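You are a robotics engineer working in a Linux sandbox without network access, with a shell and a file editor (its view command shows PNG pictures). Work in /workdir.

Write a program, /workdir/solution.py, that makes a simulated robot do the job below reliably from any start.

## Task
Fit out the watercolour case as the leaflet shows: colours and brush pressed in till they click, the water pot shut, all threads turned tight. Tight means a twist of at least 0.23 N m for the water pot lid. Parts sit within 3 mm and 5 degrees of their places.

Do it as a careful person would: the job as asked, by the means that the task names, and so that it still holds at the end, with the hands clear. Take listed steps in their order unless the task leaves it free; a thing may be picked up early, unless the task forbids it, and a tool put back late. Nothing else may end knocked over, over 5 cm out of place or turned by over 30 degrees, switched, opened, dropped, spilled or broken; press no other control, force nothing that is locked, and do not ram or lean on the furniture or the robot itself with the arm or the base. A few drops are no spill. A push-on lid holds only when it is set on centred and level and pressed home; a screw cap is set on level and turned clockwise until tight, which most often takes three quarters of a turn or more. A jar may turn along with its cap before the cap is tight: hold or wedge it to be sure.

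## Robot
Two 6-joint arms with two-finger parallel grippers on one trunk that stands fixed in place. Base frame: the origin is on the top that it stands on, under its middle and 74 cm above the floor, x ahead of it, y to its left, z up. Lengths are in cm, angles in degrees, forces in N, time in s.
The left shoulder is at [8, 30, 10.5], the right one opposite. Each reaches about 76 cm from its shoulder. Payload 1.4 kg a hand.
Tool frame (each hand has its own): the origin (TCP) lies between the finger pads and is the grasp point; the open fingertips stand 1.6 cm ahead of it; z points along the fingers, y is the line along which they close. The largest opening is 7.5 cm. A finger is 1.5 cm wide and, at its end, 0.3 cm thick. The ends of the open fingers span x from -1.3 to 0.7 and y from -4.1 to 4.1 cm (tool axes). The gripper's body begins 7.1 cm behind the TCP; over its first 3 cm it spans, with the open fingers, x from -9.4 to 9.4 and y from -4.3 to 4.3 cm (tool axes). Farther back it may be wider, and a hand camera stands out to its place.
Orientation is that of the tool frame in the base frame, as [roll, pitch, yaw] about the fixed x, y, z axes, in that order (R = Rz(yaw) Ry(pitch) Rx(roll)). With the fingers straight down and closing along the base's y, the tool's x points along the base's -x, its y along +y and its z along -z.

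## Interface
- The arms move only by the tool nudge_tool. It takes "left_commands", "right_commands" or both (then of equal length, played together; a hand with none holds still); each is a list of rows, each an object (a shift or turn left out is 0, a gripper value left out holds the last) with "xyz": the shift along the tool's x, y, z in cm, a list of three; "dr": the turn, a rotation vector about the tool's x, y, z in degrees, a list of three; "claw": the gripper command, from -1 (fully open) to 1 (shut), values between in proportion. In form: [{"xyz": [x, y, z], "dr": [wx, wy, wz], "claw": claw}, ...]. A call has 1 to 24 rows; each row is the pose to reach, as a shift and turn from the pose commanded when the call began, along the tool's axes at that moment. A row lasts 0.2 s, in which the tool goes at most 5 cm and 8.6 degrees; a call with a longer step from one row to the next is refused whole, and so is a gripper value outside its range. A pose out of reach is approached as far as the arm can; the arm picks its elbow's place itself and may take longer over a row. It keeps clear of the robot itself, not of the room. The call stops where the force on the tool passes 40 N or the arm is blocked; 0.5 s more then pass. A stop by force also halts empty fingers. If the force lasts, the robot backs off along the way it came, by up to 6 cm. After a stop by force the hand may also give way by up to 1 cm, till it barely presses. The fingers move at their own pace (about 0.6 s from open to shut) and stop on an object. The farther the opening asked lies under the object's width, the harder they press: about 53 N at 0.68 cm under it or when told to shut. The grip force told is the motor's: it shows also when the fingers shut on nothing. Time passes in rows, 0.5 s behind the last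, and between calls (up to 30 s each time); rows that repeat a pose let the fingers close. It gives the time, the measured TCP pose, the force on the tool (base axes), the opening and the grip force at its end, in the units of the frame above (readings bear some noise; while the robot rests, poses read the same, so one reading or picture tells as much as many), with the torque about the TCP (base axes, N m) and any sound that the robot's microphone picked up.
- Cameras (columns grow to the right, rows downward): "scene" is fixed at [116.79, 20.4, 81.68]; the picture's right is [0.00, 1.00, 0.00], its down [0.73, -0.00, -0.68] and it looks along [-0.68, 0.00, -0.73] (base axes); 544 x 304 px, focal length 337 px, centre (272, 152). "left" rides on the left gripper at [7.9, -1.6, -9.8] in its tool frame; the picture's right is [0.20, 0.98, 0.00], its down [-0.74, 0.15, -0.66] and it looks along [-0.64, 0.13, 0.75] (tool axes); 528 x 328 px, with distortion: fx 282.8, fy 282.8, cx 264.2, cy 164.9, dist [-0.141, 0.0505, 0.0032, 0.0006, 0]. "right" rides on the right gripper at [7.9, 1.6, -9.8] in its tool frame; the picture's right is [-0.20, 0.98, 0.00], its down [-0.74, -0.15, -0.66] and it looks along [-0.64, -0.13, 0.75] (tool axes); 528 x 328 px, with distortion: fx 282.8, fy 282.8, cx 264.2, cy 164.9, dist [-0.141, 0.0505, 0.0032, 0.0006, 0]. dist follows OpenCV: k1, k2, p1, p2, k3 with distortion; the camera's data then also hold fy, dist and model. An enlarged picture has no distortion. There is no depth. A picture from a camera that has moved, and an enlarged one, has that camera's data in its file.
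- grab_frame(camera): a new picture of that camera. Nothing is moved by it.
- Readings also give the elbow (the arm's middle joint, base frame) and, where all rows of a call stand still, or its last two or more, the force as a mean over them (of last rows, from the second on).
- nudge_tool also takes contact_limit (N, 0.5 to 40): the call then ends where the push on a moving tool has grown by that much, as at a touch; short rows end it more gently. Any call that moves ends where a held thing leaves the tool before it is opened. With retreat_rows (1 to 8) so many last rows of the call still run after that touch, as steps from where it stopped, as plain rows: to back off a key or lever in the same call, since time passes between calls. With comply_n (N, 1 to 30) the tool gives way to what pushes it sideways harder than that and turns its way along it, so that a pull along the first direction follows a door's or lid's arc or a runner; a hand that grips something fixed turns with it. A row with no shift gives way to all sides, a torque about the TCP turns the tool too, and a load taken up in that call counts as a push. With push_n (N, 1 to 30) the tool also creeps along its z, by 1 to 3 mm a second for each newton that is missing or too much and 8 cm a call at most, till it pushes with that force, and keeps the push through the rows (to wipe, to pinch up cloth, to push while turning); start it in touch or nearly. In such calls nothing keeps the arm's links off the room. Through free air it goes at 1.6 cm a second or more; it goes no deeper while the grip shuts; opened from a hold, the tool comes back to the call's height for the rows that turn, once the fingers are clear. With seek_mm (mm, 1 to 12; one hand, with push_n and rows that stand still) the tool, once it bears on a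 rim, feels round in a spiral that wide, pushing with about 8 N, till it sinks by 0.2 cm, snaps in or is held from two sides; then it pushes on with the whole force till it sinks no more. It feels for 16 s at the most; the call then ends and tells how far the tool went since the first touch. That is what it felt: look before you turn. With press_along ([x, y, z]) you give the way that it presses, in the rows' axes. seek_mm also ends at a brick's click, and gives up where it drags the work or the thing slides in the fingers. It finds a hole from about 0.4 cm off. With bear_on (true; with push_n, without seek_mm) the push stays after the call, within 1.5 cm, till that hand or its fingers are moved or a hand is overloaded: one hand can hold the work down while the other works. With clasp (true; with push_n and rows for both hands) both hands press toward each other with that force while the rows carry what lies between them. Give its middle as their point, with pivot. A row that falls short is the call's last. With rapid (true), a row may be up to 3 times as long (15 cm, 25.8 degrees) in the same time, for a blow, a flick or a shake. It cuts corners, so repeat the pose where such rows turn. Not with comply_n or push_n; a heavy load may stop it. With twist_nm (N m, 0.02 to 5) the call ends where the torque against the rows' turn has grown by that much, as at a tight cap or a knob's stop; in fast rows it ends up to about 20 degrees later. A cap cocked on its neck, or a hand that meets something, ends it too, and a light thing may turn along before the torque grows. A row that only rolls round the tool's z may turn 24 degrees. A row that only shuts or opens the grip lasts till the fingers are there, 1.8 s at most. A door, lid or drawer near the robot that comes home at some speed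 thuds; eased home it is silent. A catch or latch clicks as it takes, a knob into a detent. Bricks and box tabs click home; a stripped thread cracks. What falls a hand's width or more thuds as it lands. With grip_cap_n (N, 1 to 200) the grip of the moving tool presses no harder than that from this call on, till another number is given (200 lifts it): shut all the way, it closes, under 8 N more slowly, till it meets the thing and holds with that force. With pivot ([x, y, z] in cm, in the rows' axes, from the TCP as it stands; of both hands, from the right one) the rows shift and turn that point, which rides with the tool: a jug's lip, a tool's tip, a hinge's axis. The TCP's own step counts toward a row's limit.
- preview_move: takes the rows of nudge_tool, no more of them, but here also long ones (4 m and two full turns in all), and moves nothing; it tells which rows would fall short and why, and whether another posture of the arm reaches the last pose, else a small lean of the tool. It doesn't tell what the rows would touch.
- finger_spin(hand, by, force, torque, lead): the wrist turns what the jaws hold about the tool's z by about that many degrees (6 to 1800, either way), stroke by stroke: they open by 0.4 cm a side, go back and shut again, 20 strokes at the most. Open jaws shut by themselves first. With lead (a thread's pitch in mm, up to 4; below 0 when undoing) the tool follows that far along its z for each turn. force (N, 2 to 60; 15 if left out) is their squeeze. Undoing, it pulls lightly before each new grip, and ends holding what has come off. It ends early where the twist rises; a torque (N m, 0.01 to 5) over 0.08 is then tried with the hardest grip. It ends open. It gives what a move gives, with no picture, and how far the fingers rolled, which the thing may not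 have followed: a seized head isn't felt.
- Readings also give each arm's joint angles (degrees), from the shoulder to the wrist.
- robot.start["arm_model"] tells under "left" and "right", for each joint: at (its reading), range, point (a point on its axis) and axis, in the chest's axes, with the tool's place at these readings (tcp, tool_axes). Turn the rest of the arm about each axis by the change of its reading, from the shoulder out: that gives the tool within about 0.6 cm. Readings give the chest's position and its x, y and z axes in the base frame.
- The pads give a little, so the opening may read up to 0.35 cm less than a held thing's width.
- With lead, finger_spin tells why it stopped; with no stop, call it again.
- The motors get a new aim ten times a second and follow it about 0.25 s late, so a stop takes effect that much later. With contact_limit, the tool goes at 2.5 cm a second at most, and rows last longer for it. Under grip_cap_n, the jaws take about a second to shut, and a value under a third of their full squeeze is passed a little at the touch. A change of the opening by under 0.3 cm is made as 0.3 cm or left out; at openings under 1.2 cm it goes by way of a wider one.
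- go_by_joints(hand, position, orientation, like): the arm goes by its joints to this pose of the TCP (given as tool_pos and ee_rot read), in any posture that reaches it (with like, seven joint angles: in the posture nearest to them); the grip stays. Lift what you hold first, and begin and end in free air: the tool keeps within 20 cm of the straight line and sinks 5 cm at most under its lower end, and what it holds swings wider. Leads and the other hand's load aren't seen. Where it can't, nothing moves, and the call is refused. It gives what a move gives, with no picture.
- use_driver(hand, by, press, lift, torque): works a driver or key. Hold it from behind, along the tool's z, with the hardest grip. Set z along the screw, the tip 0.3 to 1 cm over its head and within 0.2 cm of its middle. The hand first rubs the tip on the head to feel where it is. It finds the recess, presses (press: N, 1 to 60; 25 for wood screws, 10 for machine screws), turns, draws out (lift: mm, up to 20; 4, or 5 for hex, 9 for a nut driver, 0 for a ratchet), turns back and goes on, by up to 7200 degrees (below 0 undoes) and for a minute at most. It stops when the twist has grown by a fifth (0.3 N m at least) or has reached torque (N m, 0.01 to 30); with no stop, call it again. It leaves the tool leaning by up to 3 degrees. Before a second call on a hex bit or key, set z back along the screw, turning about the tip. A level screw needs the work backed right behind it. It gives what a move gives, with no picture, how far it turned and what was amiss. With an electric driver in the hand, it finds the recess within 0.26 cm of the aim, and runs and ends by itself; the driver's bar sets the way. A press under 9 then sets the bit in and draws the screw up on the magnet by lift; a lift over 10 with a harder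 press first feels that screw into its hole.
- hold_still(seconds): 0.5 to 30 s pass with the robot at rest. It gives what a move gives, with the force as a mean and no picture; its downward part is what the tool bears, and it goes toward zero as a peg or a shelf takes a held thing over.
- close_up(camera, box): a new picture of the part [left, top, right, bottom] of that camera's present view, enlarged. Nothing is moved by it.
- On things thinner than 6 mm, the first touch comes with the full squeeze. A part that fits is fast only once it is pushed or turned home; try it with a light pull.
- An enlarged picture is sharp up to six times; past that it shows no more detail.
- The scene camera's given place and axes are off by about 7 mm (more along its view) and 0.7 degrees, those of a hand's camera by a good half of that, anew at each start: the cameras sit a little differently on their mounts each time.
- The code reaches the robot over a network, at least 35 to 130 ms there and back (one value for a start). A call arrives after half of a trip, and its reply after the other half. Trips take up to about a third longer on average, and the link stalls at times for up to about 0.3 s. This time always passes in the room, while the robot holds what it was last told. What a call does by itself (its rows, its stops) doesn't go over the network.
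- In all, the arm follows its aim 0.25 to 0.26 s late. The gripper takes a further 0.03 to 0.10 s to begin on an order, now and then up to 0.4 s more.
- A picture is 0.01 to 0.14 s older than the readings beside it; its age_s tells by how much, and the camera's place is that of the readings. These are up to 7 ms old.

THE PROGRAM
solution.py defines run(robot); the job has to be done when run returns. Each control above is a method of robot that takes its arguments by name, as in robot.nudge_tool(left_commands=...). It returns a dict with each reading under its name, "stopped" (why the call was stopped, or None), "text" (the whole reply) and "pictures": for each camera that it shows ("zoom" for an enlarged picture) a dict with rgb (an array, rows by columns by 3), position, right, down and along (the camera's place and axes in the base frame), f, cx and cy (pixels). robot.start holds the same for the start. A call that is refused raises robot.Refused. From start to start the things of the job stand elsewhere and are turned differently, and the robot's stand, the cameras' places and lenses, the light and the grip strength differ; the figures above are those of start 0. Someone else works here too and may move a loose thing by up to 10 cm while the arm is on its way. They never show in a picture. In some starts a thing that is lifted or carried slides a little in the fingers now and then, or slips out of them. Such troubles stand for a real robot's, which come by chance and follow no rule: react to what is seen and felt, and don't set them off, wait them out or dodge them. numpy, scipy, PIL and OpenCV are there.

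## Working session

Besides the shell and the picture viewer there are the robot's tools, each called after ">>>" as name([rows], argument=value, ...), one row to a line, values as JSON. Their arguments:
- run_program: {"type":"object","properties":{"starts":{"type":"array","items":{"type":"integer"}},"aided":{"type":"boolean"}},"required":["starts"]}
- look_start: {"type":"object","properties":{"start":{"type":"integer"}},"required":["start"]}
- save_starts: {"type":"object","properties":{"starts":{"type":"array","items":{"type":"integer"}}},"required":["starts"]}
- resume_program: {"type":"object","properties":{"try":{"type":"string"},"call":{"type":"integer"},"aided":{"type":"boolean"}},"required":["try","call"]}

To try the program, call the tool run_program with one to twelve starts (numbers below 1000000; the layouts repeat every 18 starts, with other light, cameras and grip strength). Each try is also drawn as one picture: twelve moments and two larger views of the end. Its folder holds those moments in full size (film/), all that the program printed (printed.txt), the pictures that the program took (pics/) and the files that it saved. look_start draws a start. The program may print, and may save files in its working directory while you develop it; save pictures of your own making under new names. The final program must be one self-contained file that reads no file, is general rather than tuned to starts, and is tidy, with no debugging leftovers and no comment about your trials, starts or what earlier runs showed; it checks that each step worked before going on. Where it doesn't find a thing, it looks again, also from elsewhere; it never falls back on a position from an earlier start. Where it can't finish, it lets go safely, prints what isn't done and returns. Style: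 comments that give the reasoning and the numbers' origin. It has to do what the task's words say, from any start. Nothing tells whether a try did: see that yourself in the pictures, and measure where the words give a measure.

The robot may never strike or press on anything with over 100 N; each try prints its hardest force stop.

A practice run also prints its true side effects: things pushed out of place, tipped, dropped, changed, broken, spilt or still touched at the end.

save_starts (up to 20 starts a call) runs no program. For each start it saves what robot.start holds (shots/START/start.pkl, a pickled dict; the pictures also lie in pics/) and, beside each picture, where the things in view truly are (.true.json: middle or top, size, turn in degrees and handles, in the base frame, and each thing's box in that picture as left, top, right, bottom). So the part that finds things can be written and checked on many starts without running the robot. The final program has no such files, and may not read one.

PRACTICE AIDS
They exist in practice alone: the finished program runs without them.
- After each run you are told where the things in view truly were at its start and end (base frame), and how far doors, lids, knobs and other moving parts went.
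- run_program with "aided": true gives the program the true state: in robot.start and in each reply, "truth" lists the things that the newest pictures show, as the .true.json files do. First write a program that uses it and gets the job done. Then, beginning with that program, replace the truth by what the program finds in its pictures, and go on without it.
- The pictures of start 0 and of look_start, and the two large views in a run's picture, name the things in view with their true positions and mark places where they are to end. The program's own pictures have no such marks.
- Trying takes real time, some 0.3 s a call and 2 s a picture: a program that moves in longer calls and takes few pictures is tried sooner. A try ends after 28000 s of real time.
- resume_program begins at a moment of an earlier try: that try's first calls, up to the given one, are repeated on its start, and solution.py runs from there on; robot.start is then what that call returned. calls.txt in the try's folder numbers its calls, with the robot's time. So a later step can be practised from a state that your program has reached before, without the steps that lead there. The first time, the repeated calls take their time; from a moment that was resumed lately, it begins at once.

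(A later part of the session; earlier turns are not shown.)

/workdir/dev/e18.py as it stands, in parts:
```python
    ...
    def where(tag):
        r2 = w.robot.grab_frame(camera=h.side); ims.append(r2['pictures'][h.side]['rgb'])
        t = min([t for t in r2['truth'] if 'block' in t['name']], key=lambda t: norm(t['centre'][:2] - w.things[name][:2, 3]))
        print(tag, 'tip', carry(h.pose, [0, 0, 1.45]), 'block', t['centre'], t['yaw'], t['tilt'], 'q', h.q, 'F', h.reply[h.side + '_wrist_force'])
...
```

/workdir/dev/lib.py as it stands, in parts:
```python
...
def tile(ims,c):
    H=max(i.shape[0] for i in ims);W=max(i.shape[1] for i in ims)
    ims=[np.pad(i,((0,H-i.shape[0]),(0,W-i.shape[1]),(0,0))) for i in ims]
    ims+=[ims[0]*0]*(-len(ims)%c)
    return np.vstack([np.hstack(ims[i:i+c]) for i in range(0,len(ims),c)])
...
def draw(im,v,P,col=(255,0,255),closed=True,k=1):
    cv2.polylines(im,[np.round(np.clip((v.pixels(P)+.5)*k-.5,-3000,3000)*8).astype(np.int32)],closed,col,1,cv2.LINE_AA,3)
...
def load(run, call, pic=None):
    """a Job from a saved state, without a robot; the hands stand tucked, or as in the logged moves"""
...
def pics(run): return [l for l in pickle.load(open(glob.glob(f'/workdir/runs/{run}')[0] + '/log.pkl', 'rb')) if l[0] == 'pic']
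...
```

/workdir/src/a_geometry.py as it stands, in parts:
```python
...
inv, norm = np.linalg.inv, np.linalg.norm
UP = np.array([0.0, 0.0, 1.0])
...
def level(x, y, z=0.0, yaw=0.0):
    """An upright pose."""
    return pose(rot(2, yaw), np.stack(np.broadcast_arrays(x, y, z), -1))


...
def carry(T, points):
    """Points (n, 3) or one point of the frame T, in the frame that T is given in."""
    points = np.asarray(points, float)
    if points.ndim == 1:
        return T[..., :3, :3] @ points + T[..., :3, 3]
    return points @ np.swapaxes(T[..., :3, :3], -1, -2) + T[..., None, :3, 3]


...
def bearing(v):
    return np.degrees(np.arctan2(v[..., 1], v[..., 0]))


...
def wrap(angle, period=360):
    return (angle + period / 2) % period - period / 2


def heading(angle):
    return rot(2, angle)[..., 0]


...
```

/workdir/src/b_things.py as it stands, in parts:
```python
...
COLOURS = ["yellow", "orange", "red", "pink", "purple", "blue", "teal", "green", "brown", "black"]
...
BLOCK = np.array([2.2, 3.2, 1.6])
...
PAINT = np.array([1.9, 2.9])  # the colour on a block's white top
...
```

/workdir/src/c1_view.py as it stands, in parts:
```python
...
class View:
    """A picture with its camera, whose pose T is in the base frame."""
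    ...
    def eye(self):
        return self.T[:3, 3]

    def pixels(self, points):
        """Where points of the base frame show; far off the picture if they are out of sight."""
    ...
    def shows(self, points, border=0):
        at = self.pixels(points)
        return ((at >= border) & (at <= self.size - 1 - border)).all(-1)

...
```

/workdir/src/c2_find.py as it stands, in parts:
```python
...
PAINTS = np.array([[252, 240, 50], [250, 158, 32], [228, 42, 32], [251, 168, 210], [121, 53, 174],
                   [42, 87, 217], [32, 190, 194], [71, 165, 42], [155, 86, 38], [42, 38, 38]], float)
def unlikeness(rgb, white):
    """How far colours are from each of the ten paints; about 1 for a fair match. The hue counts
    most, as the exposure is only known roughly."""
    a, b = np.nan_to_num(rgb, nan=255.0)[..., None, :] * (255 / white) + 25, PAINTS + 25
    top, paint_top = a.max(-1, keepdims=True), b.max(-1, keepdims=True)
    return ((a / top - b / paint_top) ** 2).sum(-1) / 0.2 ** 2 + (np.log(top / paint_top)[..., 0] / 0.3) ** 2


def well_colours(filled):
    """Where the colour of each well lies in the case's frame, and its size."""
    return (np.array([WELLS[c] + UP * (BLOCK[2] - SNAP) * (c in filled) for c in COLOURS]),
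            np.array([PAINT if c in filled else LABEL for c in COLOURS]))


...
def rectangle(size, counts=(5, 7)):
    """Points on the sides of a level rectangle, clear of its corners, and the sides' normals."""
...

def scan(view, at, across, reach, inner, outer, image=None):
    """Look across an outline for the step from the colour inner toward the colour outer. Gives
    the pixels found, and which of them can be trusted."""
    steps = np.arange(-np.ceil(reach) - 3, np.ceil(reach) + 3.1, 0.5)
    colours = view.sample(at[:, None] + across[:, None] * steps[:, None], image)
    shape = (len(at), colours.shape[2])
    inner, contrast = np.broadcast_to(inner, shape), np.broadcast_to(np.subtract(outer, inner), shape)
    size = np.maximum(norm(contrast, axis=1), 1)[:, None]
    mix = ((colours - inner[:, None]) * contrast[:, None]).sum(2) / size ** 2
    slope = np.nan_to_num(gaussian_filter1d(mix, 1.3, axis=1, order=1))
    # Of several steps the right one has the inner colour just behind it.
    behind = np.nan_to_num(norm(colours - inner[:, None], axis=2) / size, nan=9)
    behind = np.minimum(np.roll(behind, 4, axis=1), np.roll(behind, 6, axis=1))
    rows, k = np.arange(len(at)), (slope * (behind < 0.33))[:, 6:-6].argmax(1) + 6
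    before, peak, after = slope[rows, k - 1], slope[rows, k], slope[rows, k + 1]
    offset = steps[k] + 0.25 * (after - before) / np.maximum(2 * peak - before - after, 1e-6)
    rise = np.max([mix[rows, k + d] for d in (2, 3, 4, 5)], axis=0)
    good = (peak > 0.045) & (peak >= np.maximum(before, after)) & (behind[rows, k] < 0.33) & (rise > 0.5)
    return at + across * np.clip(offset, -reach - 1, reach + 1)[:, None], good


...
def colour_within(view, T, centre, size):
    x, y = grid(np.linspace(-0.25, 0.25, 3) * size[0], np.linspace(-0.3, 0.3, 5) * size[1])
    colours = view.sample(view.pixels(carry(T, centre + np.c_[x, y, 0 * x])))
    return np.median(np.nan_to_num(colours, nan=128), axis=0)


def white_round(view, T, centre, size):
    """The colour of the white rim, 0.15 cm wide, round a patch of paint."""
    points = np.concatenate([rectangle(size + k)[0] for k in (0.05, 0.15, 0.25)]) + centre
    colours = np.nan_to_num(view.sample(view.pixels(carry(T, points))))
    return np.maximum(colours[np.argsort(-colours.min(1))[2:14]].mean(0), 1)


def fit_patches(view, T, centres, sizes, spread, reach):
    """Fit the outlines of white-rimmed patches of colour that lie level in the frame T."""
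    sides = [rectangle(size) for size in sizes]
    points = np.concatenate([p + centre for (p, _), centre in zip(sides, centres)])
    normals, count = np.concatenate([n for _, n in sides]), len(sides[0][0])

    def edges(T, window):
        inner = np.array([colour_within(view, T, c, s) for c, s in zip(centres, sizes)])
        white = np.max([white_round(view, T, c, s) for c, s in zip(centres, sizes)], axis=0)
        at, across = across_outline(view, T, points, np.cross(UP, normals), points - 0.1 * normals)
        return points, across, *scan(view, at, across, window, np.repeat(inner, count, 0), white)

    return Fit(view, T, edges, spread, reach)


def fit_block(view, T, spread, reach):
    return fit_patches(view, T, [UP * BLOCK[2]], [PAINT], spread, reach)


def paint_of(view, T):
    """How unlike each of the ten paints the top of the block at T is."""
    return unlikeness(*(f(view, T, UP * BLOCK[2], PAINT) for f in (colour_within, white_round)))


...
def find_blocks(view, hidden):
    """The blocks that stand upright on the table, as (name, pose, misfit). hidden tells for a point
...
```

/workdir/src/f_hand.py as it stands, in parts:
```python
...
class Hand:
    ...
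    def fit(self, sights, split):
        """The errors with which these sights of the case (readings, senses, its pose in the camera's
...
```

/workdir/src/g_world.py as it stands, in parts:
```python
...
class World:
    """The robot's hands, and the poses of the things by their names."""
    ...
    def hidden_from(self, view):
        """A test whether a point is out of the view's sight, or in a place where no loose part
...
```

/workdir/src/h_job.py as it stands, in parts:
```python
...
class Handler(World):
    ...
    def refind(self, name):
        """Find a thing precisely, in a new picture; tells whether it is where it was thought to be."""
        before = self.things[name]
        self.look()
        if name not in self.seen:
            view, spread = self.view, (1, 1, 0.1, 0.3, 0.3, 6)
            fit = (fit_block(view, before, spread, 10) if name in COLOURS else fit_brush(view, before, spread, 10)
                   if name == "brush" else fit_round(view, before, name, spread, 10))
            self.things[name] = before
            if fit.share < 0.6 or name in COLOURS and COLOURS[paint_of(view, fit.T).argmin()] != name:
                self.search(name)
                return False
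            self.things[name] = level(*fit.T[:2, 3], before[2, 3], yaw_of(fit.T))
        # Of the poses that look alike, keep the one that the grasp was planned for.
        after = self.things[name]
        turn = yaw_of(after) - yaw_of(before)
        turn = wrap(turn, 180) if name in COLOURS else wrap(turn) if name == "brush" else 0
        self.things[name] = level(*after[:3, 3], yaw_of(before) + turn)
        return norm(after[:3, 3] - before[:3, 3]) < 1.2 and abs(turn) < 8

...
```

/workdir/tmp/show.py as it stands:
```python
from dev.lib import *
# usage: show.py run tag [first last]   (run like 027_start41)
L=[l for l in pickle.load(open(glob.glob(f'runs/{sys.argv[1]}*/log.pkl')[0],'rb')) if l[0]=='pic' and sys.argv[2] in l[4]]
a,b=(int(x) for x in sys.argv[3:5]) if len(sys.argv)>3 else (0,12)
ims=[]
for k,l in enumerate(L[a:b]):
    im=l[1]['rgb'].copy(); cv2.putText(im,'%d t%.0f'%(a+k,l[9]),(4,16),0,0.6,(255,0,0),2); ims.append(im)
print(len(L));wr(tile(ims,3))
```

View /workdir/tmp/a.png

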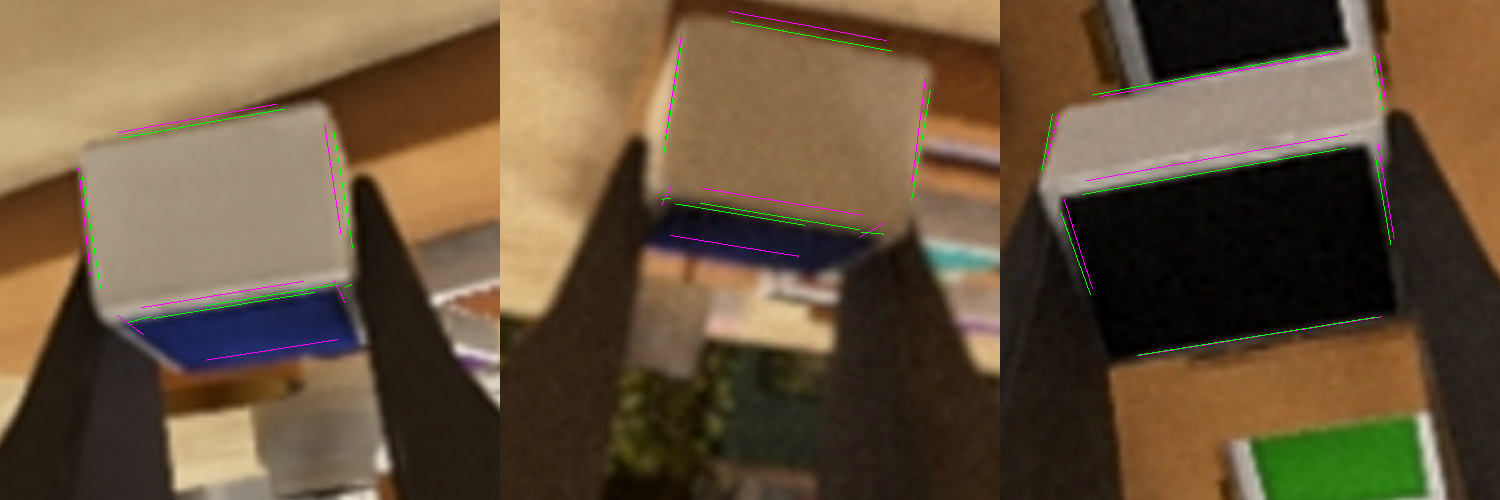

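```bash
cd /workdir && cat > tmp/q13.py <<'EOF'
from dev.lib import *
P=[p for p in pics('042_start56') if p[4]=='pink']
for k,p in enumerate(P[:14]):
    t=min((x for x in p[10] if x['name']=='watercolour block'),key=lambda x:norm(np.array(x['centre'][:2])-[72,41]))
    print(k,'%.0f'%p[9],p[5].get('pink',np.eye(4))[:2,3],'true',t['centre'],t['yaw'],'eye',p[1]['position'], [(n,T[:2,3],round(m,1)) for n,T,m in find_blocks(View(p[1]),lambda q:False) if n=='pink'])
EOF
./py tmp/q13.py | cut -c1-200; ./py tmp/show.py 042_start56 pink 0 6
```

```text
0 85 [72.67 41.04] true [73.1, 40.8, 0.8] 48.0 eye [67.85 31.13 13.22] [('pink', array([73.13, 40.47]), np.float64(0.1))]
1 94 [71.72 39.97] true [72.9, 40.8, 0.8] 48.0 eye [58.53 27.56 19.17] [('pink', array([73.43, 40.7 ]), np.float64(0.0))]
2 98 [73.43 40.7 ] true [72.9, 40.8, 0.8] 48.0 eye [68.16 30.7  13.23] []
3 111 [71.96 40.1 ] true [72.8, 40.8, 0.8] 49.0 eye [69.55 30.24 14.77] []
4 113 [0. 0.] true [72.8, 40.8, 0.8] 49.0 eye [61.4  23.47 21.76] [('pink', array([73.18, 40.66]), np.float64(0.0))]
5 116 [73.18 40.66] true [72.8, 40.8, 0.8] 49.0 eye [68.38 31.17 12.58] []
6 127 [71.36 39.85] true [72.6, 40.8, 0.8] 49.0 eye [65.89 30.32 13.19] []
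7 129 [0. 0.] true [72.6, 40.8, 0.8] 49.0 eye [57.02 26.74 21.9 ] [('pink', array([73.09, 40.67]), np.float64(0.0))]
8 133 [73.09 40.67] true [72.6, 40.8, 0.8] 49.0 eye [68.18 30.71 12.35] []
9 135 [0. 0.] true [72.6, 40.8, 0.8] 49.0 eye [58.69 27.03 21.74] [('pink', array([73.11, 40.76]), np.float64(0.0))]
10 138 [73.11 40.76] true [72.6, 40.8, 0.8] 49.0 eye [67.86 30.7  12.17] []
11 141 [0. 0.] true [72.6, 40.8, 0.8] 49.0 eye [58.84 27.53 21.44] [('pink', array([73.23, 40.77]), np.float64(0.0))]
12 144 [73.23 40.77] true [72.6, 40.8, 0.8] 49.0 eye [68.1  30.65 12.58] []
13 146 [0. 0.] true [72.6, 40.8, 0.8] 49.0 eye [59.15 27.33 21.43] [('pink', array([73.18, 40.76]), np.float64(0.0))]
97
```

View /workdir/tmp/a.png

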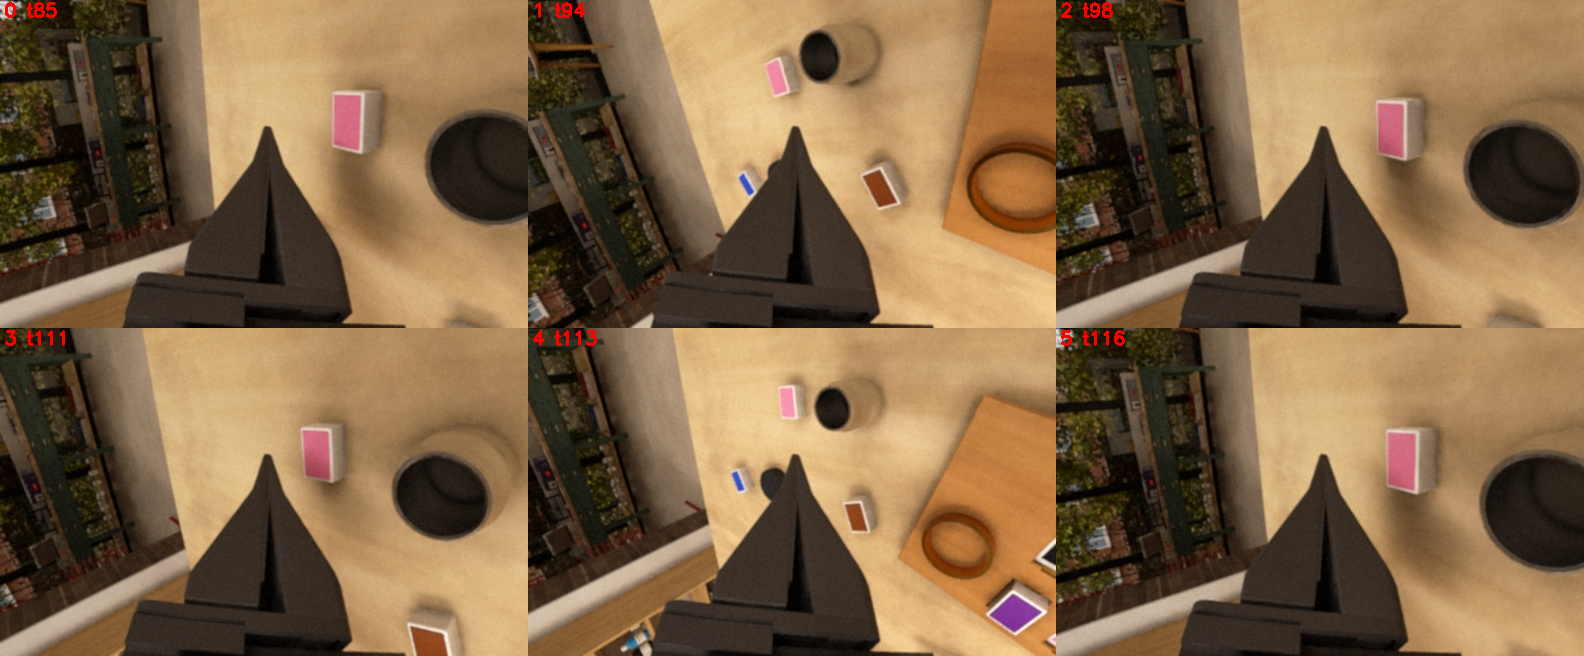

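```bash
cd /workdir && cat > tmp/q13.py <<'EOF'
from dev.lib import *
P=[p for p in pics('042_start56') if p[4]=='pink']
for k in (0,2,3,5,8):
    p=P[k]; v=View(p[1]); T=level(72.9,40.7,0,49)
    f=fit_block(v,T,(1,1,.1,.3,.3,6),10); pa=paint_of(v,f.T)
    print(k,'share %.2f'%f.share,colour_within(v,f.T,UP*1.6,PAINT),white_round(v,f.T,UP*1.6,PAINT),COLOURS[pa.argmin()],np.sort(pa)[:3],f.T[:3,3])
EOF
./py tmp/q13.py | cut -c1-200
```

```text
0 share 0.88 [213.26 107.84 130.63] [226.08 196.   183.68] pink [0.3  5.27 6.24] [73.14 40.49 -0.02]
2 share 0.62 [206.46 103.3  124.93] [222.43 193.86 181.93] pink [0.4  5.23 5.85] [72.91 40.43 -0.03]
3 share 0.00 [185.65  83.73 105.24] [184.21 142.88 130.89] pink [0.2  5.26 7.66] [72.9 40.7  0. ]
5 share 0.62 [209.22 104.67 127.06] [226.62 197.25 185.17] pink [0.39 5.17 5.88] [72.78 40.34 -0.03]
8 share 0.58 [208.4  101.26 123.4 ] [227.77 199.58 185.92] pink [0.55 5.12 5.5 ] [72.61 40.43 -0.03]
```

```bash
cd /workdir && cat > tmp/q14.py <<'EOF'
from dev.lib import *
# detection of loose blocks, and shares of the case fits, in the logged pictures
from collections import Counter
found=Counter(); false=0; shares=[]; out={}
for run in ['039_start19','039_start24','040_start9','041_start54','041_start57','042_start61','042_start56']:
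    P=pics(run)
    for k,p in enumerate(P):
        if not p[5] or 'leaflet' not in p[5] or k<9: continue
        v=View(p[1]); w=World.__new__(World); w.things=p[5]; w.hand=type('H',(),dict(side='left' if p[5]['case'][1,3]>0 else 'right'))
        if p[8] is None:
            B=[x for x in p[10] if x['name']=='watercolour block']
            for n,T,m in find_blocks(v,w.hidden_from(v)):
                if B and min(norm(np.array(x['centre'][:2])-T[:2,3]) for x in B)<3: found[n]+=1; out[run,k,n]=T
                else: false+=1; print('false',run,k,n,T[:2,3])
        elif p[8] in COLOURS:
            wells,sizes=well_colours(p[7]); shown=v.shows(carry(p[5]['case'],wells),8)
            if shown.sum()>=2:
                f=fit_patches(v,p[5]['case'],wells[shown],sizes[shown],(0.5,0.5,0.12,0.3,0.3,2),7); shares.append(f.agree.sum()); out[run,k,'case']=f.T
print(sum(found.values()),dict(found),'false',false,'case agree',np.mean(shares),np.percentile(shares,[2,10]))
if os.path.exists('tmp/q14.pkl') and len(sys.argv)<2:
    old=pickle.load(open('tmp/q14.pkl','rb'))
    for kind in (True,False):
        d=np.array([norm(out[k][:3,3]-old[k][:3,3]) for k in out if k in old and (k[2]=='case')==kind]); print(np.percentile(d,[50,90,99,100]))
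    print('lost',[k for k in old if k not in out])
else: pickle.dump(out,open('tmp/q14.pkl','wb'))
EOF
sed -i '1a import os' tmp/q14.py; time ./py tmp/q14.py base
cat > tmp/e1.py <<'EOF'
from dev.ed import *
sub('c2_find','''    size = np.maximum(norm(contrast, axis=1), 1)[:, None]
''','''    size = np.maximum(norm(contrast, axis=1), 1)[:, None]
    if image is None:
        # The hand's shade darkens a bright paint by a quarter in places; a line's inner end tells where.
        shade = ((colours[:, :3].mean(1) * inner).sum(1) + 60 ** 2) / ((inner ** 2).sum(1) + 60 ** 2)
        colours /= np.clip(np.nan_to_num(shade, nan=1), 0.75, 1.25)[:, None, None]
''')
EOF
./py tmp/e1.py; ./py tmp/q13.py | cut -c1-200;  ./py tmp/q14.py
```

```text
false 039_start24 84 black [56.17 40.35]
false 039_start24 86 black [57.38 41.73]
319 {'blue': 71, 'pink': 59, 'green': 25, 'red': 12, 'teal': 27, 'orange': 9, 'yellow': 22, 'black': 27, 'brown': 62, 'purple': 5} false 2 case agree 109.69318181818181 [54.5 68. ]
0 share 0.88 [213.27 107.84 130.63] [226.08 196.03 183.7 ] pink [0.3  5.27 6.24] [73.14 40.49 -0.02]
2 share 0.75 [206.33 103.32 124.79] [222.67 193.32 182.15] pink [0.39 5.25 5.83] [72.92 40.44 -0.06]
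3 share 0.79 [197.48  95.53 115.44] [221.2  190.14 178.55] pink [0.55 5.1  5.31] [73.24 40.68  0.03]
5 share 0.67 [209.06 104.6  127.76] [226.49 197.75 185.37] pink [0.38 5.12 5.95] [72.8  40.36 -0.07]
8 share 0.67 [208.79 101.46 123.73] [227.83 199.76 186.02] pink [0.55 5.13 5.52] [72.62 40.45 -0.05]
false 039_start24 82 black [58.   42.24]
false 039_start24 84 black [56.19 40.37]
false 039_start24 86 black [57.39 41.76]
320 {'blue': 72, 'pink': 60, 'green': 25, 'red': 12, 'teal': 27, 'orange': 9, 'yellow': 21, 'black': 27, 'brown': 62, 'purple': 5} false 3 case agree 111.61363636363636 [54. 71.]
[0.   0.01 0.08 0.2 ]
[0.   0.   0.01 0.01]
lost [('039_start19', 20, 'yellow'), ('042_start56', 147, 'pink')]
real	0m24.623s
user	0m24.622s
sys	0m1.486s
```

```bash
cd /workdir && cat > tmp/q13.py <<'EOF'
from dev.lib import *
P=[p for p in pics('042_start56') if p[4]=='pink']
ims=[]
for k in (2,5,8):
    p=P[k]; v=View(p[1]); T=level(72.9,40.7,0,49)
    f=fit_block(v,T,(1,1,.1,.3,.3,6),10)
    K=5; im=cv2.resize(v.rgb,None,fx=K,fy=K,interpolation=cv2.INTER_CUBIC)
    at=v.pixels(carry(f.T,rectangle(PAINT)[0]+UP*1.6))
    for a,g in zip(at,f.agree): cv2.circle(im,((a+.5)*K-.5).round().astype(int).tolist(),2,(0,255,0) if g else (0,0,255),-1)
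    c=at.mean(0).astype(int); ims.append(im[(c[1]-45)*K:(c[1]+45)*K,(c[0]-35)*K:(c[0]+35)*K])
p=pics('039_start24')[84]; v=View(p[1]); im=v.rgb.copy(); draw(im,v,carry(level(56.19,40.37),np.array([[1,1,1.6],[-1,1,1.6],[-1,-1,1.6],[1,-1,1.6]]))); ims.append(im)
wr(tile(ims,4))
EOF
./py tmp/q13.py | cut -c1-200
```

```text
(no output)
```

View /workdir/tmp/a.png

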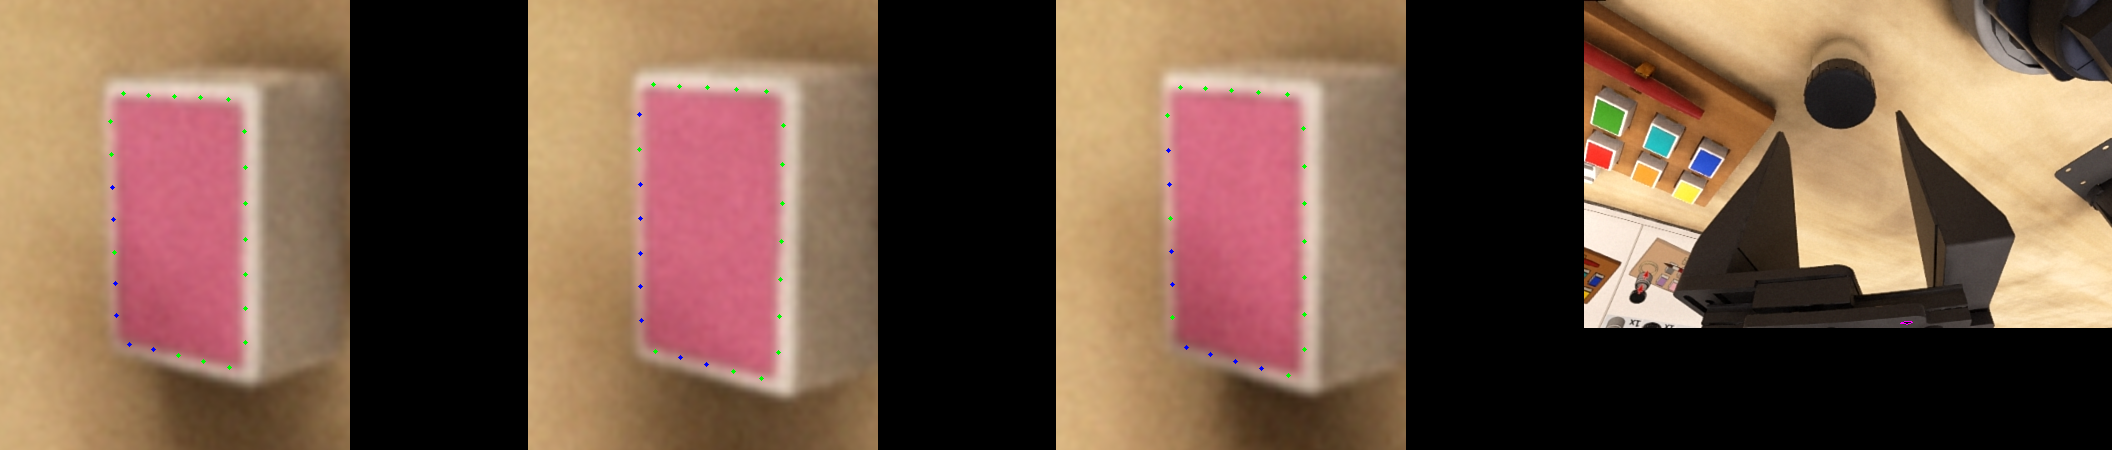

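```bash
cd /workdir && cat > tmp/e1.py <<'EOF'
from dev.ed import *
sub('c2_find','def scan(view, at, across, reach, inner, outer, image=None):','def scan(view, at, across, reach, inner, outer, image=None, least=0.5):')
sub('c2_find','''    """Look across an outline for the step from the colour inner toward the colour outer. Gives
    the pixels found, and which of them can be trusted."""''','''    """Look across an outline for a step from the colour inner toward the colour outer, by at least
    that part of the way. Gives the pixels found, and which of them can be trusted."""''')
sub('c2_find','(rise > 0.5)','(rise > least)')
sub('c2_find','def fit_patches(view, T, centres, sizes, spread, reach):','def fit_patches(view, T, centres, sizes, spread, reach, least=0.5):')
sub('c2_find','np.repeat(inner, count, 0), white)','np.repeat(inner, count, 0), white, None, least)')
sub('c2_find','''    return fit_patches(view, T, [UP * BLOCK[2]], [PAINT], spread, reach)''','''    # The paint hides most of the far rim, so there the step is a small one.
    return fit_patches(view, T, [UP * BLOCK[2]], [PAINT], spread, reach, 0.3)''')
sub('c2_find','''    return unlikeness(*(f(view, T, UP * BLOCK[2], PAINT) for f in (colour_within, white_round)))''',
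'''    paint, white = (f(view, T, UP * BLOCK[2], PAINT) for f in (colour_within, white_round))
    return unlikeness(paint, white) + 9 * (white.min() < 70)  # even in the hand's shade its rim is brighter''')
sub('h_job','if fit.share < 0.6 or','if fit.share < 0.5 or')
EOF
./py tmp/e1.py; ./py tmp/q14.py; cat > tmp/q13.py <<'EOF'
from dev.lib import *
P=[p for p in pics('042_start61') if p[4]=='yellow']
for k,p in enumerate(P[:14]):
    t=min((x for x in p[10] if x['name']=='watercolour block'),key=lambda x:norm(np.array(x['centre'][:2])-[8,-3]))
    print(k,'%.0f'%p[9],p[5].get('yellow',np.eye(4))[:2,3],'true',t['centre'],t['yaw'],'eye',p[1]['position'], [(n,T[:2,3],round(m,1)) for n,T,m in find_blocks(View(p[1]),lambda q:False) if n=='yellow'])
EOF
./py tmp/q13.py | cut -c1-200; ./py tmp/show.py 042_start61 yellow 0 9
```

```text
330 {'blue': 72, 'pink': 68, 'green': 25, 'red': 12, 'teal': 27, 'yellow': 22, 'orange': 9, 'black': 27, 'brown': 63, 'purple': 5} false 0 case agree 111.61363636363636 [54. 71.]
[0.   0.01 0.08 0.2 ]
[0.   0.   0.01 0.05]
lost [('042_start56', 147, 'pink')]
0 162 [ 7.33 -3.88] true [7.5, -4.0, 0.8] -130.0 eye [ 11.97 -11.99  14.5 ] [('yellow', array([ 7.29, -3.95]), np.float64(2.3))]
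1 180 [10.48 -1.54] true [7.5, -4.0, 0.8] -130.0 eye [ 3.51 -6.98 15.39] [('yellow', array([ 7.43, -3.99]), np.float64(1.5))]
2 184 [ 7.43 -3.99] true [7.5, -4.0, 0.8] -130.0 eye [ 11.81 -11.82  14.24] []
3 188 [0. 0.] true [7.5, -4.0, 0.8] -130.0 eye [ -1.01 -16.39  24.84] [('yellow', array([ 7.3 , -3.99]), np.float64(0.0))]
4 192 [ 7.3  -3.99] true [7.5, -4.0, 0.8] -130.0 eye [ 11.82 -11.79  14.12] []
5 196 [0. 0.] true [7.5, -4.0, 0.8] -130.0 eye [ -1.06 -16.55  24.79] [('yellow', array([ 7.31, -3.94]), np.float64(0.0))]
6 201 [ 7.31 -3.94] true [7.5, -4.0, 0.8] -130.0 eye [ 12.   -11.81  14.26] [('yellow', array([ 7.3 , -3.89]), np.float64(2.6))]
7 214 [10.49 -1.48] true [9.9, -2.4, 0.8] -146.0 eye [ 3.6  -7.02 15.28] [('yellow', array([ 9.73, -2.36]), np.float64(2.2))]
8 217 [0. 0.] true [9.9, -2.4, 0.8] -146.0 eye [  0.81 -13.08  24.72] [('yellow', array([ 9.88, -2.24]), np.float64(0.0))]
9 224 [ 9.88 -2.24] true [9.9, -2.4, 0.8] -146.0 eye [ 7.51  4.01 14.5 ] [('yellow', array([ 9.67, -2.36]), np.float64(1.2))]
10 241 [12.14  5.25] true [12.2, 3.4, 0.8] -138.0 eye [15.11 -2.18 15.99] [('yellow', array([12.03,  3.43]), np.float64(1.7))]
11 243 [12.03  3.43] true [12.2, 3.4, 0.8] -138.0 eye [16.04 -3.33 16.16] [('yellow', array([12.03,  3.37]), np.float64(1.8))]
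12 255 [0. 0.] true [18.0, 0.0, 0.8] -74.0 eye [20.98 -6.72 17.13] []
13 257 [0. 0.] true [18.0, 0.0, 0.8] -74.0 eye [20.65 -6.8  14.16] []
14
```

View /workdir/tmp/a.png

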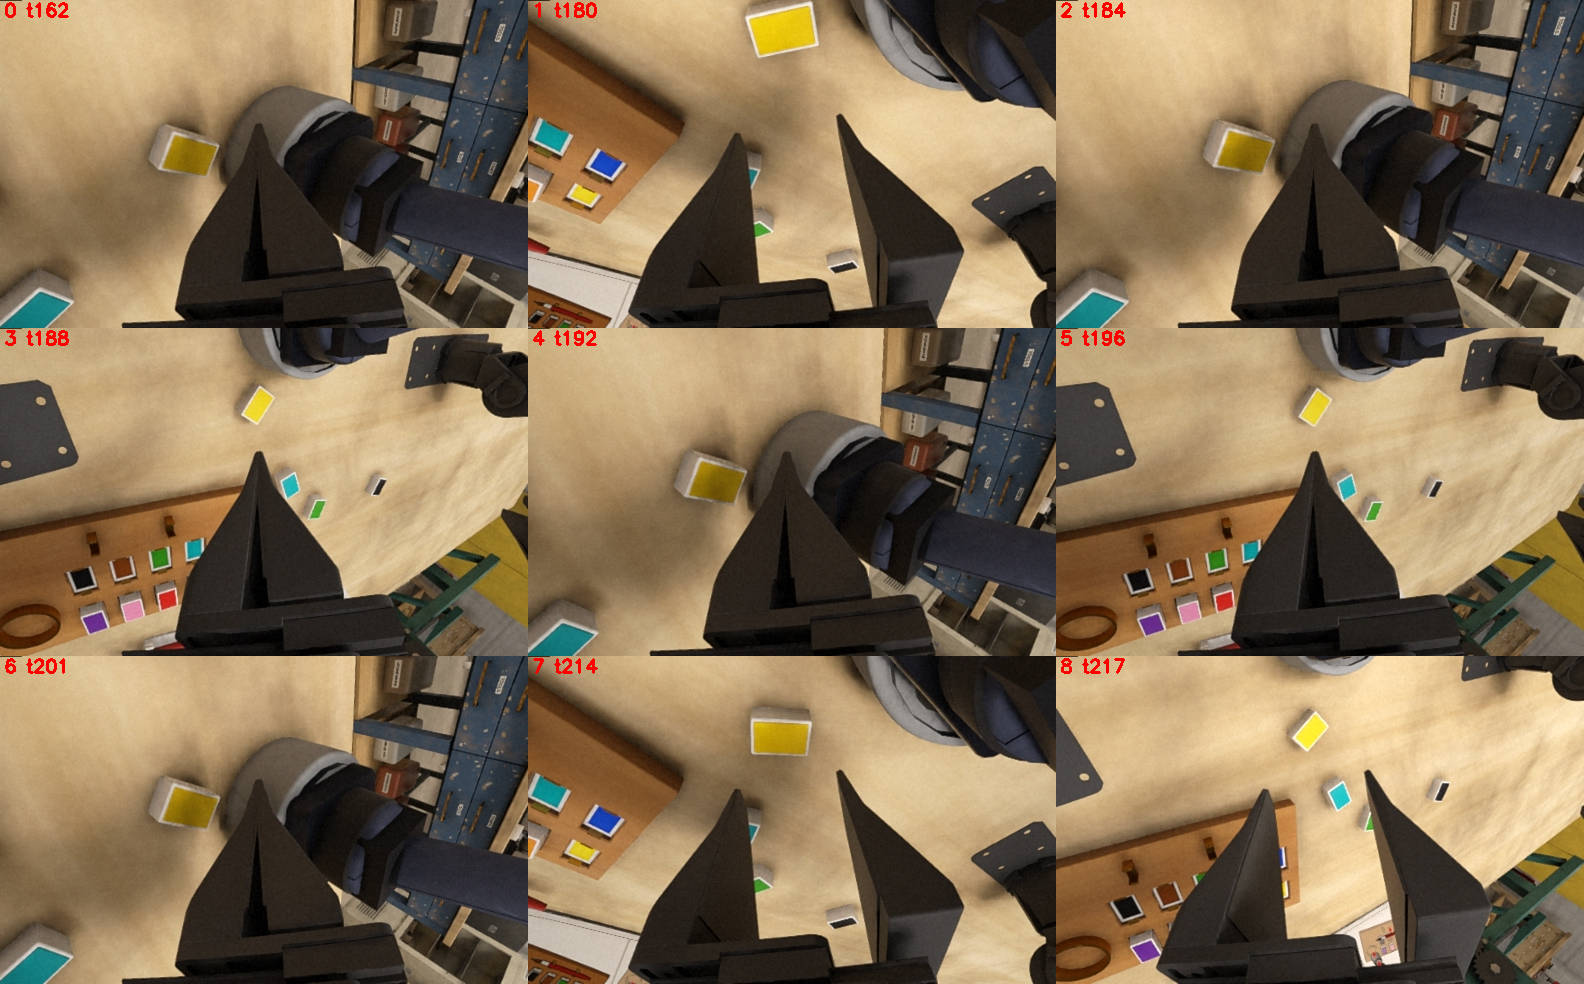

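```bash
cd /workdir && cat > tmp/q15.py <<'EOF'
from dev.lib import *
import os
if not os.path.exists('tmp/paints.pkl') or len(sys.argv)>1:
    D=[]
    for d in sorted(glob.glob('runs/0[2-9]*/log.pkl')):
        try: P=pics(d.split('/')[1])
        except Exception: continue
        for k,p in enumerate(P):
            if len(p)<9 or not p[5] or 'leaflet' not in p[5] or k<9 or not isinstance(p[7],set): continue
            v=View(p[1])
            for n in COLOURS:
                if n in p[5] and n not in p[7] and v.shows(p[5][n][:3,3],25) and norm(p[5][n][:3,3]-v.eye)<40:
                    f=fit_block(v,p[5][n],(1,1,.1,.3,.3,6),8)
                    if f.share>0.7: D.append((n,colour_within(v,f.T,UP*1.6,PAINT),white_round(v,f.T,UP*1.6,PAINT),d,k))
    pickle.dump(D,open('tmp/paints.pkl','wb'))
D=pickle.load(open('tmp/paints.pkl','rb'))
for i,n in enumerate(COLOURS):
    S=[d for d in D if d[0]==n]; c=np.array([d[1] for d in S]); w=np.array([d[2] for d in S]); r=c/w*255
    u=np.array([unlikeness(a,b) for a,b in zip(c,w)]); m=np.delete(u,i,1).min(1)-u[:,i]
    dark=w.min(1)<200
    print(n,len(S),PAINTS[i].astype(int),'lit',np.median(r[~dark],0).round(),'shade',dark.sum(),np.median(r[dark],0).round(),'own',np.percentile(u[:,i],[50,100]),'margin',np.sort(m)[:4])
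EOF
./py tmp/q15.py
```

```text
yellow 50 [252 240  50] lit [255. 250.  75.] shade 25 [257. 237.  40.] own [0.74 2.98] margin [-2.55 -0.22 -0.19  0.23]
orange 24 [250 158  32] lit [250. 151.  20.] shade 15 [252. 164.  30.] own [0.28 2.05] margin [-0.84 -0.75 -0.61 -0.41]
red 48 [228  42  32] lit [241.  51.  40.] shade 30 [228.  49.  41.] own [0.08 1.33] margin [1.67 2.03 2.36 2.56]
pink 62 [251 168 210] lit [246. 149. 187.] shade 44 [233. 130. 170.] own [0.46 1.69] margin [1.99 3.86 3.96 3.97]
purple 11 [121  53 174] lit [133.  65. 189.] shade 2 [147.  83. 207.] own [0.18 1.14] margin [2.26 3.65 3.98 4.17]
blue 64 [ 42  87 217] lit [ 48.  90. 209.] shade 24 [ 55.  94. 206.] own [0.21 4.07] margin [-0.31  0.6   0.71  1.83]
teal 90 [ 32 190 194] lit [ 40. 200. 211.] shade 39 [ 60. 219. 231.] own [0.26 3.05] margin [3.6  5.32 5.32 5.37]
green 92 [ 71 165  42] lit [ 78. 171.  47.] shade 49 [ 95. 197.  68.] own [0.26 1.54] margin [4.32 4.67 5.   5.02]
brown 134 [155  86  38] lit [162.  85.  38.] shade 96 [157.  85.  37.] own [0.06 1.4 ] margin [0.89 0.96 1.03 1.06]
black 72 [42 38 38] lit [49. 44. 45.] shade 39 [48. 45. 46.] own [0.17 4.2 ] margin [4.48 5.   8.32 8.88]
```

```bash
cd /workdir && cat > tmp/q16.py <<'EOF'
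from dev.lib import *
D=pickle.load(open('tmp/paints.pkl','rb'))
for n,c,w,d,k in D:
    u=unlikeness(c,w); i=COLOURS.index(n); m=np.delete(u,i).min()-u[i]
    if m<0.8: print(n,d[5:-8],k,c.round(),w.round(),(c/w*255).round(),COLOURS[np.argsort(u)[0]],COLOURS[np.argsort(u)[1]],'%.2f'%m)
for n in ('yellow','orange'):
    r=np.array([(c/w)[1]/(c/w)[0] for m,c,w,d,k in D if m==n]); print(n,np.sort(r))
EOF
./py tmp/q16.py
```

```text
blue 025_start21 25 [ 92. 111. 201.] [207. 202. 223.] [113. 140. 231.] blue purple 0.60
blue 027_start40 14 [ 88.  99. 163.] [226. 213. 209.] [ 99. 118. 199.] purple blue -0.31
blue 027_start40 15 [ 77.  92. 157.] [210. 199. 195.] [ 93. 118. 206.] blue purple 0.71
yellow 027_start41 26 [254. 241. 128.] [251. 240. 218.] [258. 256. 149.] yellow pink 0.56
orange 027_start41 70 [252. 177.  81.] [252. 228. 209.] [255. 198.  99.] yellow orange -0.41
yellow 027_start41 71 [232. 129.  18.] [243. 219. 208.] [244. 150.  22.] orange brown -2.55
orange 027_start42 25 [250. 177.  52.] [255. 244. 206.] [250. 185.  65.] orange yellow 0.40
orange 027_start42 26 [250. 174.  49.] [255. 244. 207.] [250. 182.  60.] orange yellow 0.62
yellow 027_start42 32 [255. 216.  13.] [255. 250. 225.] [255. 220.  15.] yellow orange 0.62
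orange 038_start1 13 [250. 184.  81.] [249. 240. 224.] [256. 196.  92.] yellow orange -0.21
orange 038_start1 26 [224. 156.  60.] [220. 193. 163.] [259. 206.  94.] yellow orange -0.61
orange 038_start1 30 [223. 149.  47.] [222. 191. 159.] [256. 198.  76.] yellow orange -0.11
orange 038_start1 61 [217. 150.  59.] [213. 184. 152.] [260. 208.  99.] yellow orange -0.75
orange 038_start1 111 [233. 163.  66.] [229. 198. 165.] [259. 209. 102.] yellow orange -0.84
yellow 039_start19 25 [196. 154.   6.] [235. 216. 191.] [213. 182.   8.] yellow orange 0.51
yellow 039_start24 33 [228. 181.  11.] [251. 240. 214.] [232. 193.  14.] yellow orange 0.23
yellow 042_start61 21 [138. 109.   7.] [202. 186. 166.] [175. 149.  11.] yellow orange 0.62
yellow 042_start61 23 [137. 105.   9.] [215. 200. 178.] [163. 134.  13.] brown yellow -0.22
yellow 042_start61 25 [122.  94.   6.] [193. 179. 161.] [161. 133.  10.] brown yellow -0.19
yellow 042_start61 27 [134. 104.   6.] [198. 184. 166.] [172. 144.  10.] yellow orange 0.46
yellow [0.61 0.82 0.83 0.83 0.84 0.85 0.85 0.86 0.87 0.88 0.89 0.9  0.9  0.9  0.9  0.91 0.92 0.93 0.93 0.95 0.95 0.96 0.96 0.96 0.96 0.97 0.97 0.97 0.98 0.98 0.98 0.98 0.98
 0.98 0.98 0.98 0.99 0.99 0.99 0.99 1.   1.   1.   1.   1.   1.   1.01 1.01 1.01 1.01]
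orange [0.51 0.52 0.54 0.54 0.54 0.54 0.56 0.57 0.59 0.62 0.63 0.64 0.65 0.66 0.67 0.68 0.73 0.74 0.77 0.77 0.77 0.8  0.8  0.81]
```

```bash
cd /workdir && cat > tmp/e1.py <<'EOF'
from dev.ed import *
sub('c2_find','''    paint, white = (f(view, T, UP * BLOCK[2], PAINT) for f in (colour_within, white_round))
    return unlikeness(paint, white) + 9 * (white.min() < 70)  # even in the hand's shade its rim is brighter''',
'''    paint, white = (f(view, T, UP * BLOCK[2], PAINT) for f in (colour_within, white_round))
    # Orange under a sheen is as pale as yellow in the shade, but their hues stay 8 degrees apart or more.
    hue, hues = (bearing(rgb @ heading(np.array([0, 120, 240]))) for rgb in (paint / white, PAINTS))
    off_hue = np.minimum((wrap(hue - hues) / 10) ** 2, 4) * (np.ptp(PAINTS, axis=1) > 50)
    return unlikeness(paint, white) + off_hue + 9 * (white.min() < 70)  # even in the shade its rim is brighter''')
EOF
./py tmp/e1.py; cat > tmp/q16.py <<'EOF'
from dev.lib import *
import dev.lib as L
D=pickle.load(open('tmp/paints.pkl','rb'))
def po(c,w):
    L.colour_within=lambda *a:c; L.white_round=lambda *a:w
    return L.paint_of(None,None)
for i,n in enumerate(COLOURS):
    S=[d for d in D if d[0]==n]; u=np.array([po(d[1],d[2]) for d in S]); m=np.delete(u,i,1).min(1)-u[:,i]
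    h=np.array([bearing((d[1]/d[2])@heading(np.array([0,120,240]))) for d in S]); h0=bearing(PAINTS[i]@heading(np.array([0,120,240])))
    print(n,'hue %.0f'%h0,np.percentile(wrap(h-h0),[0,5,50,95,100]).round(),'own',np.percentile(u[:,i],[50,95,100]),'margin',np.sort(m)[:4])
EOF
./py tmp/q16.py; ./py tmp/q14.py
```

```text
yellow hue 57 [-22.  -7.   0.   3.   4.] own [0.79 2.78 6.59] margin [-6.55  1.84  2.02  2.09]
orange hue 35 [-6. -5.  1.  7.  7.] own [0.49 2.31 2.51] margin [0.97 1.18 1.26 1.41]
red hue 3 [-1. -1. -0.  0.  1.] own [0.08 0.52 1.34] margin [5.67 6.03 6.36 6.56]
pink hue -30 [-13.  -2.   7.  10.  11.] own [0.99 1.69 2.85] margin [4.83 7.06 7.11 7.22]
purple hue -86 [-4. -3.  3.  6.  6.] own [0.26 1.18 1.38] margin [6.08 7.27 7.92 8.06]
blue hue -134 [-3. -0.  1.  3.  4.] own [0.25 2.46 4.22] margin [3.53 4.56 4.65 5.68]
teal hue -179 [-1.  0.  2.  3.  3.] own [0.3  0.71 3.07] margin [7.58 9.2  9.21 9.27]
green hue 107 [-6. -4.  0.  2.  3.] own [0.32 0.68 1.55] margin [8.32 8.65 8.69 8.7 ]
brown hue 24 [-4. -2. -0.  1.  2.] own [0.07 0.67 1.43] margin [1.89 1.98 2.01 2.08]
black hue 0 [-100.  -52.   -4.   34.   56.] own [0.17 2.36 4.2 ] margin [ 6.59  7.73 11.15 11.39]
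330 {'blue': 72, 'pink': 68, 'green': 25, 'red': 12, 'teal': 27, 'yellow': 24, 'orange': 9, 'black': 27, 'brown': 61, 'purple': 5} false 0 case agree 111.61363636363636 [54. 71.]
[0.   0.01 0.08 0.2 ]
[0.   0.   0.01 0.05]
lost [('042_start61', 25, 'brown'), ('042_start56', 147, 'pink')]
```

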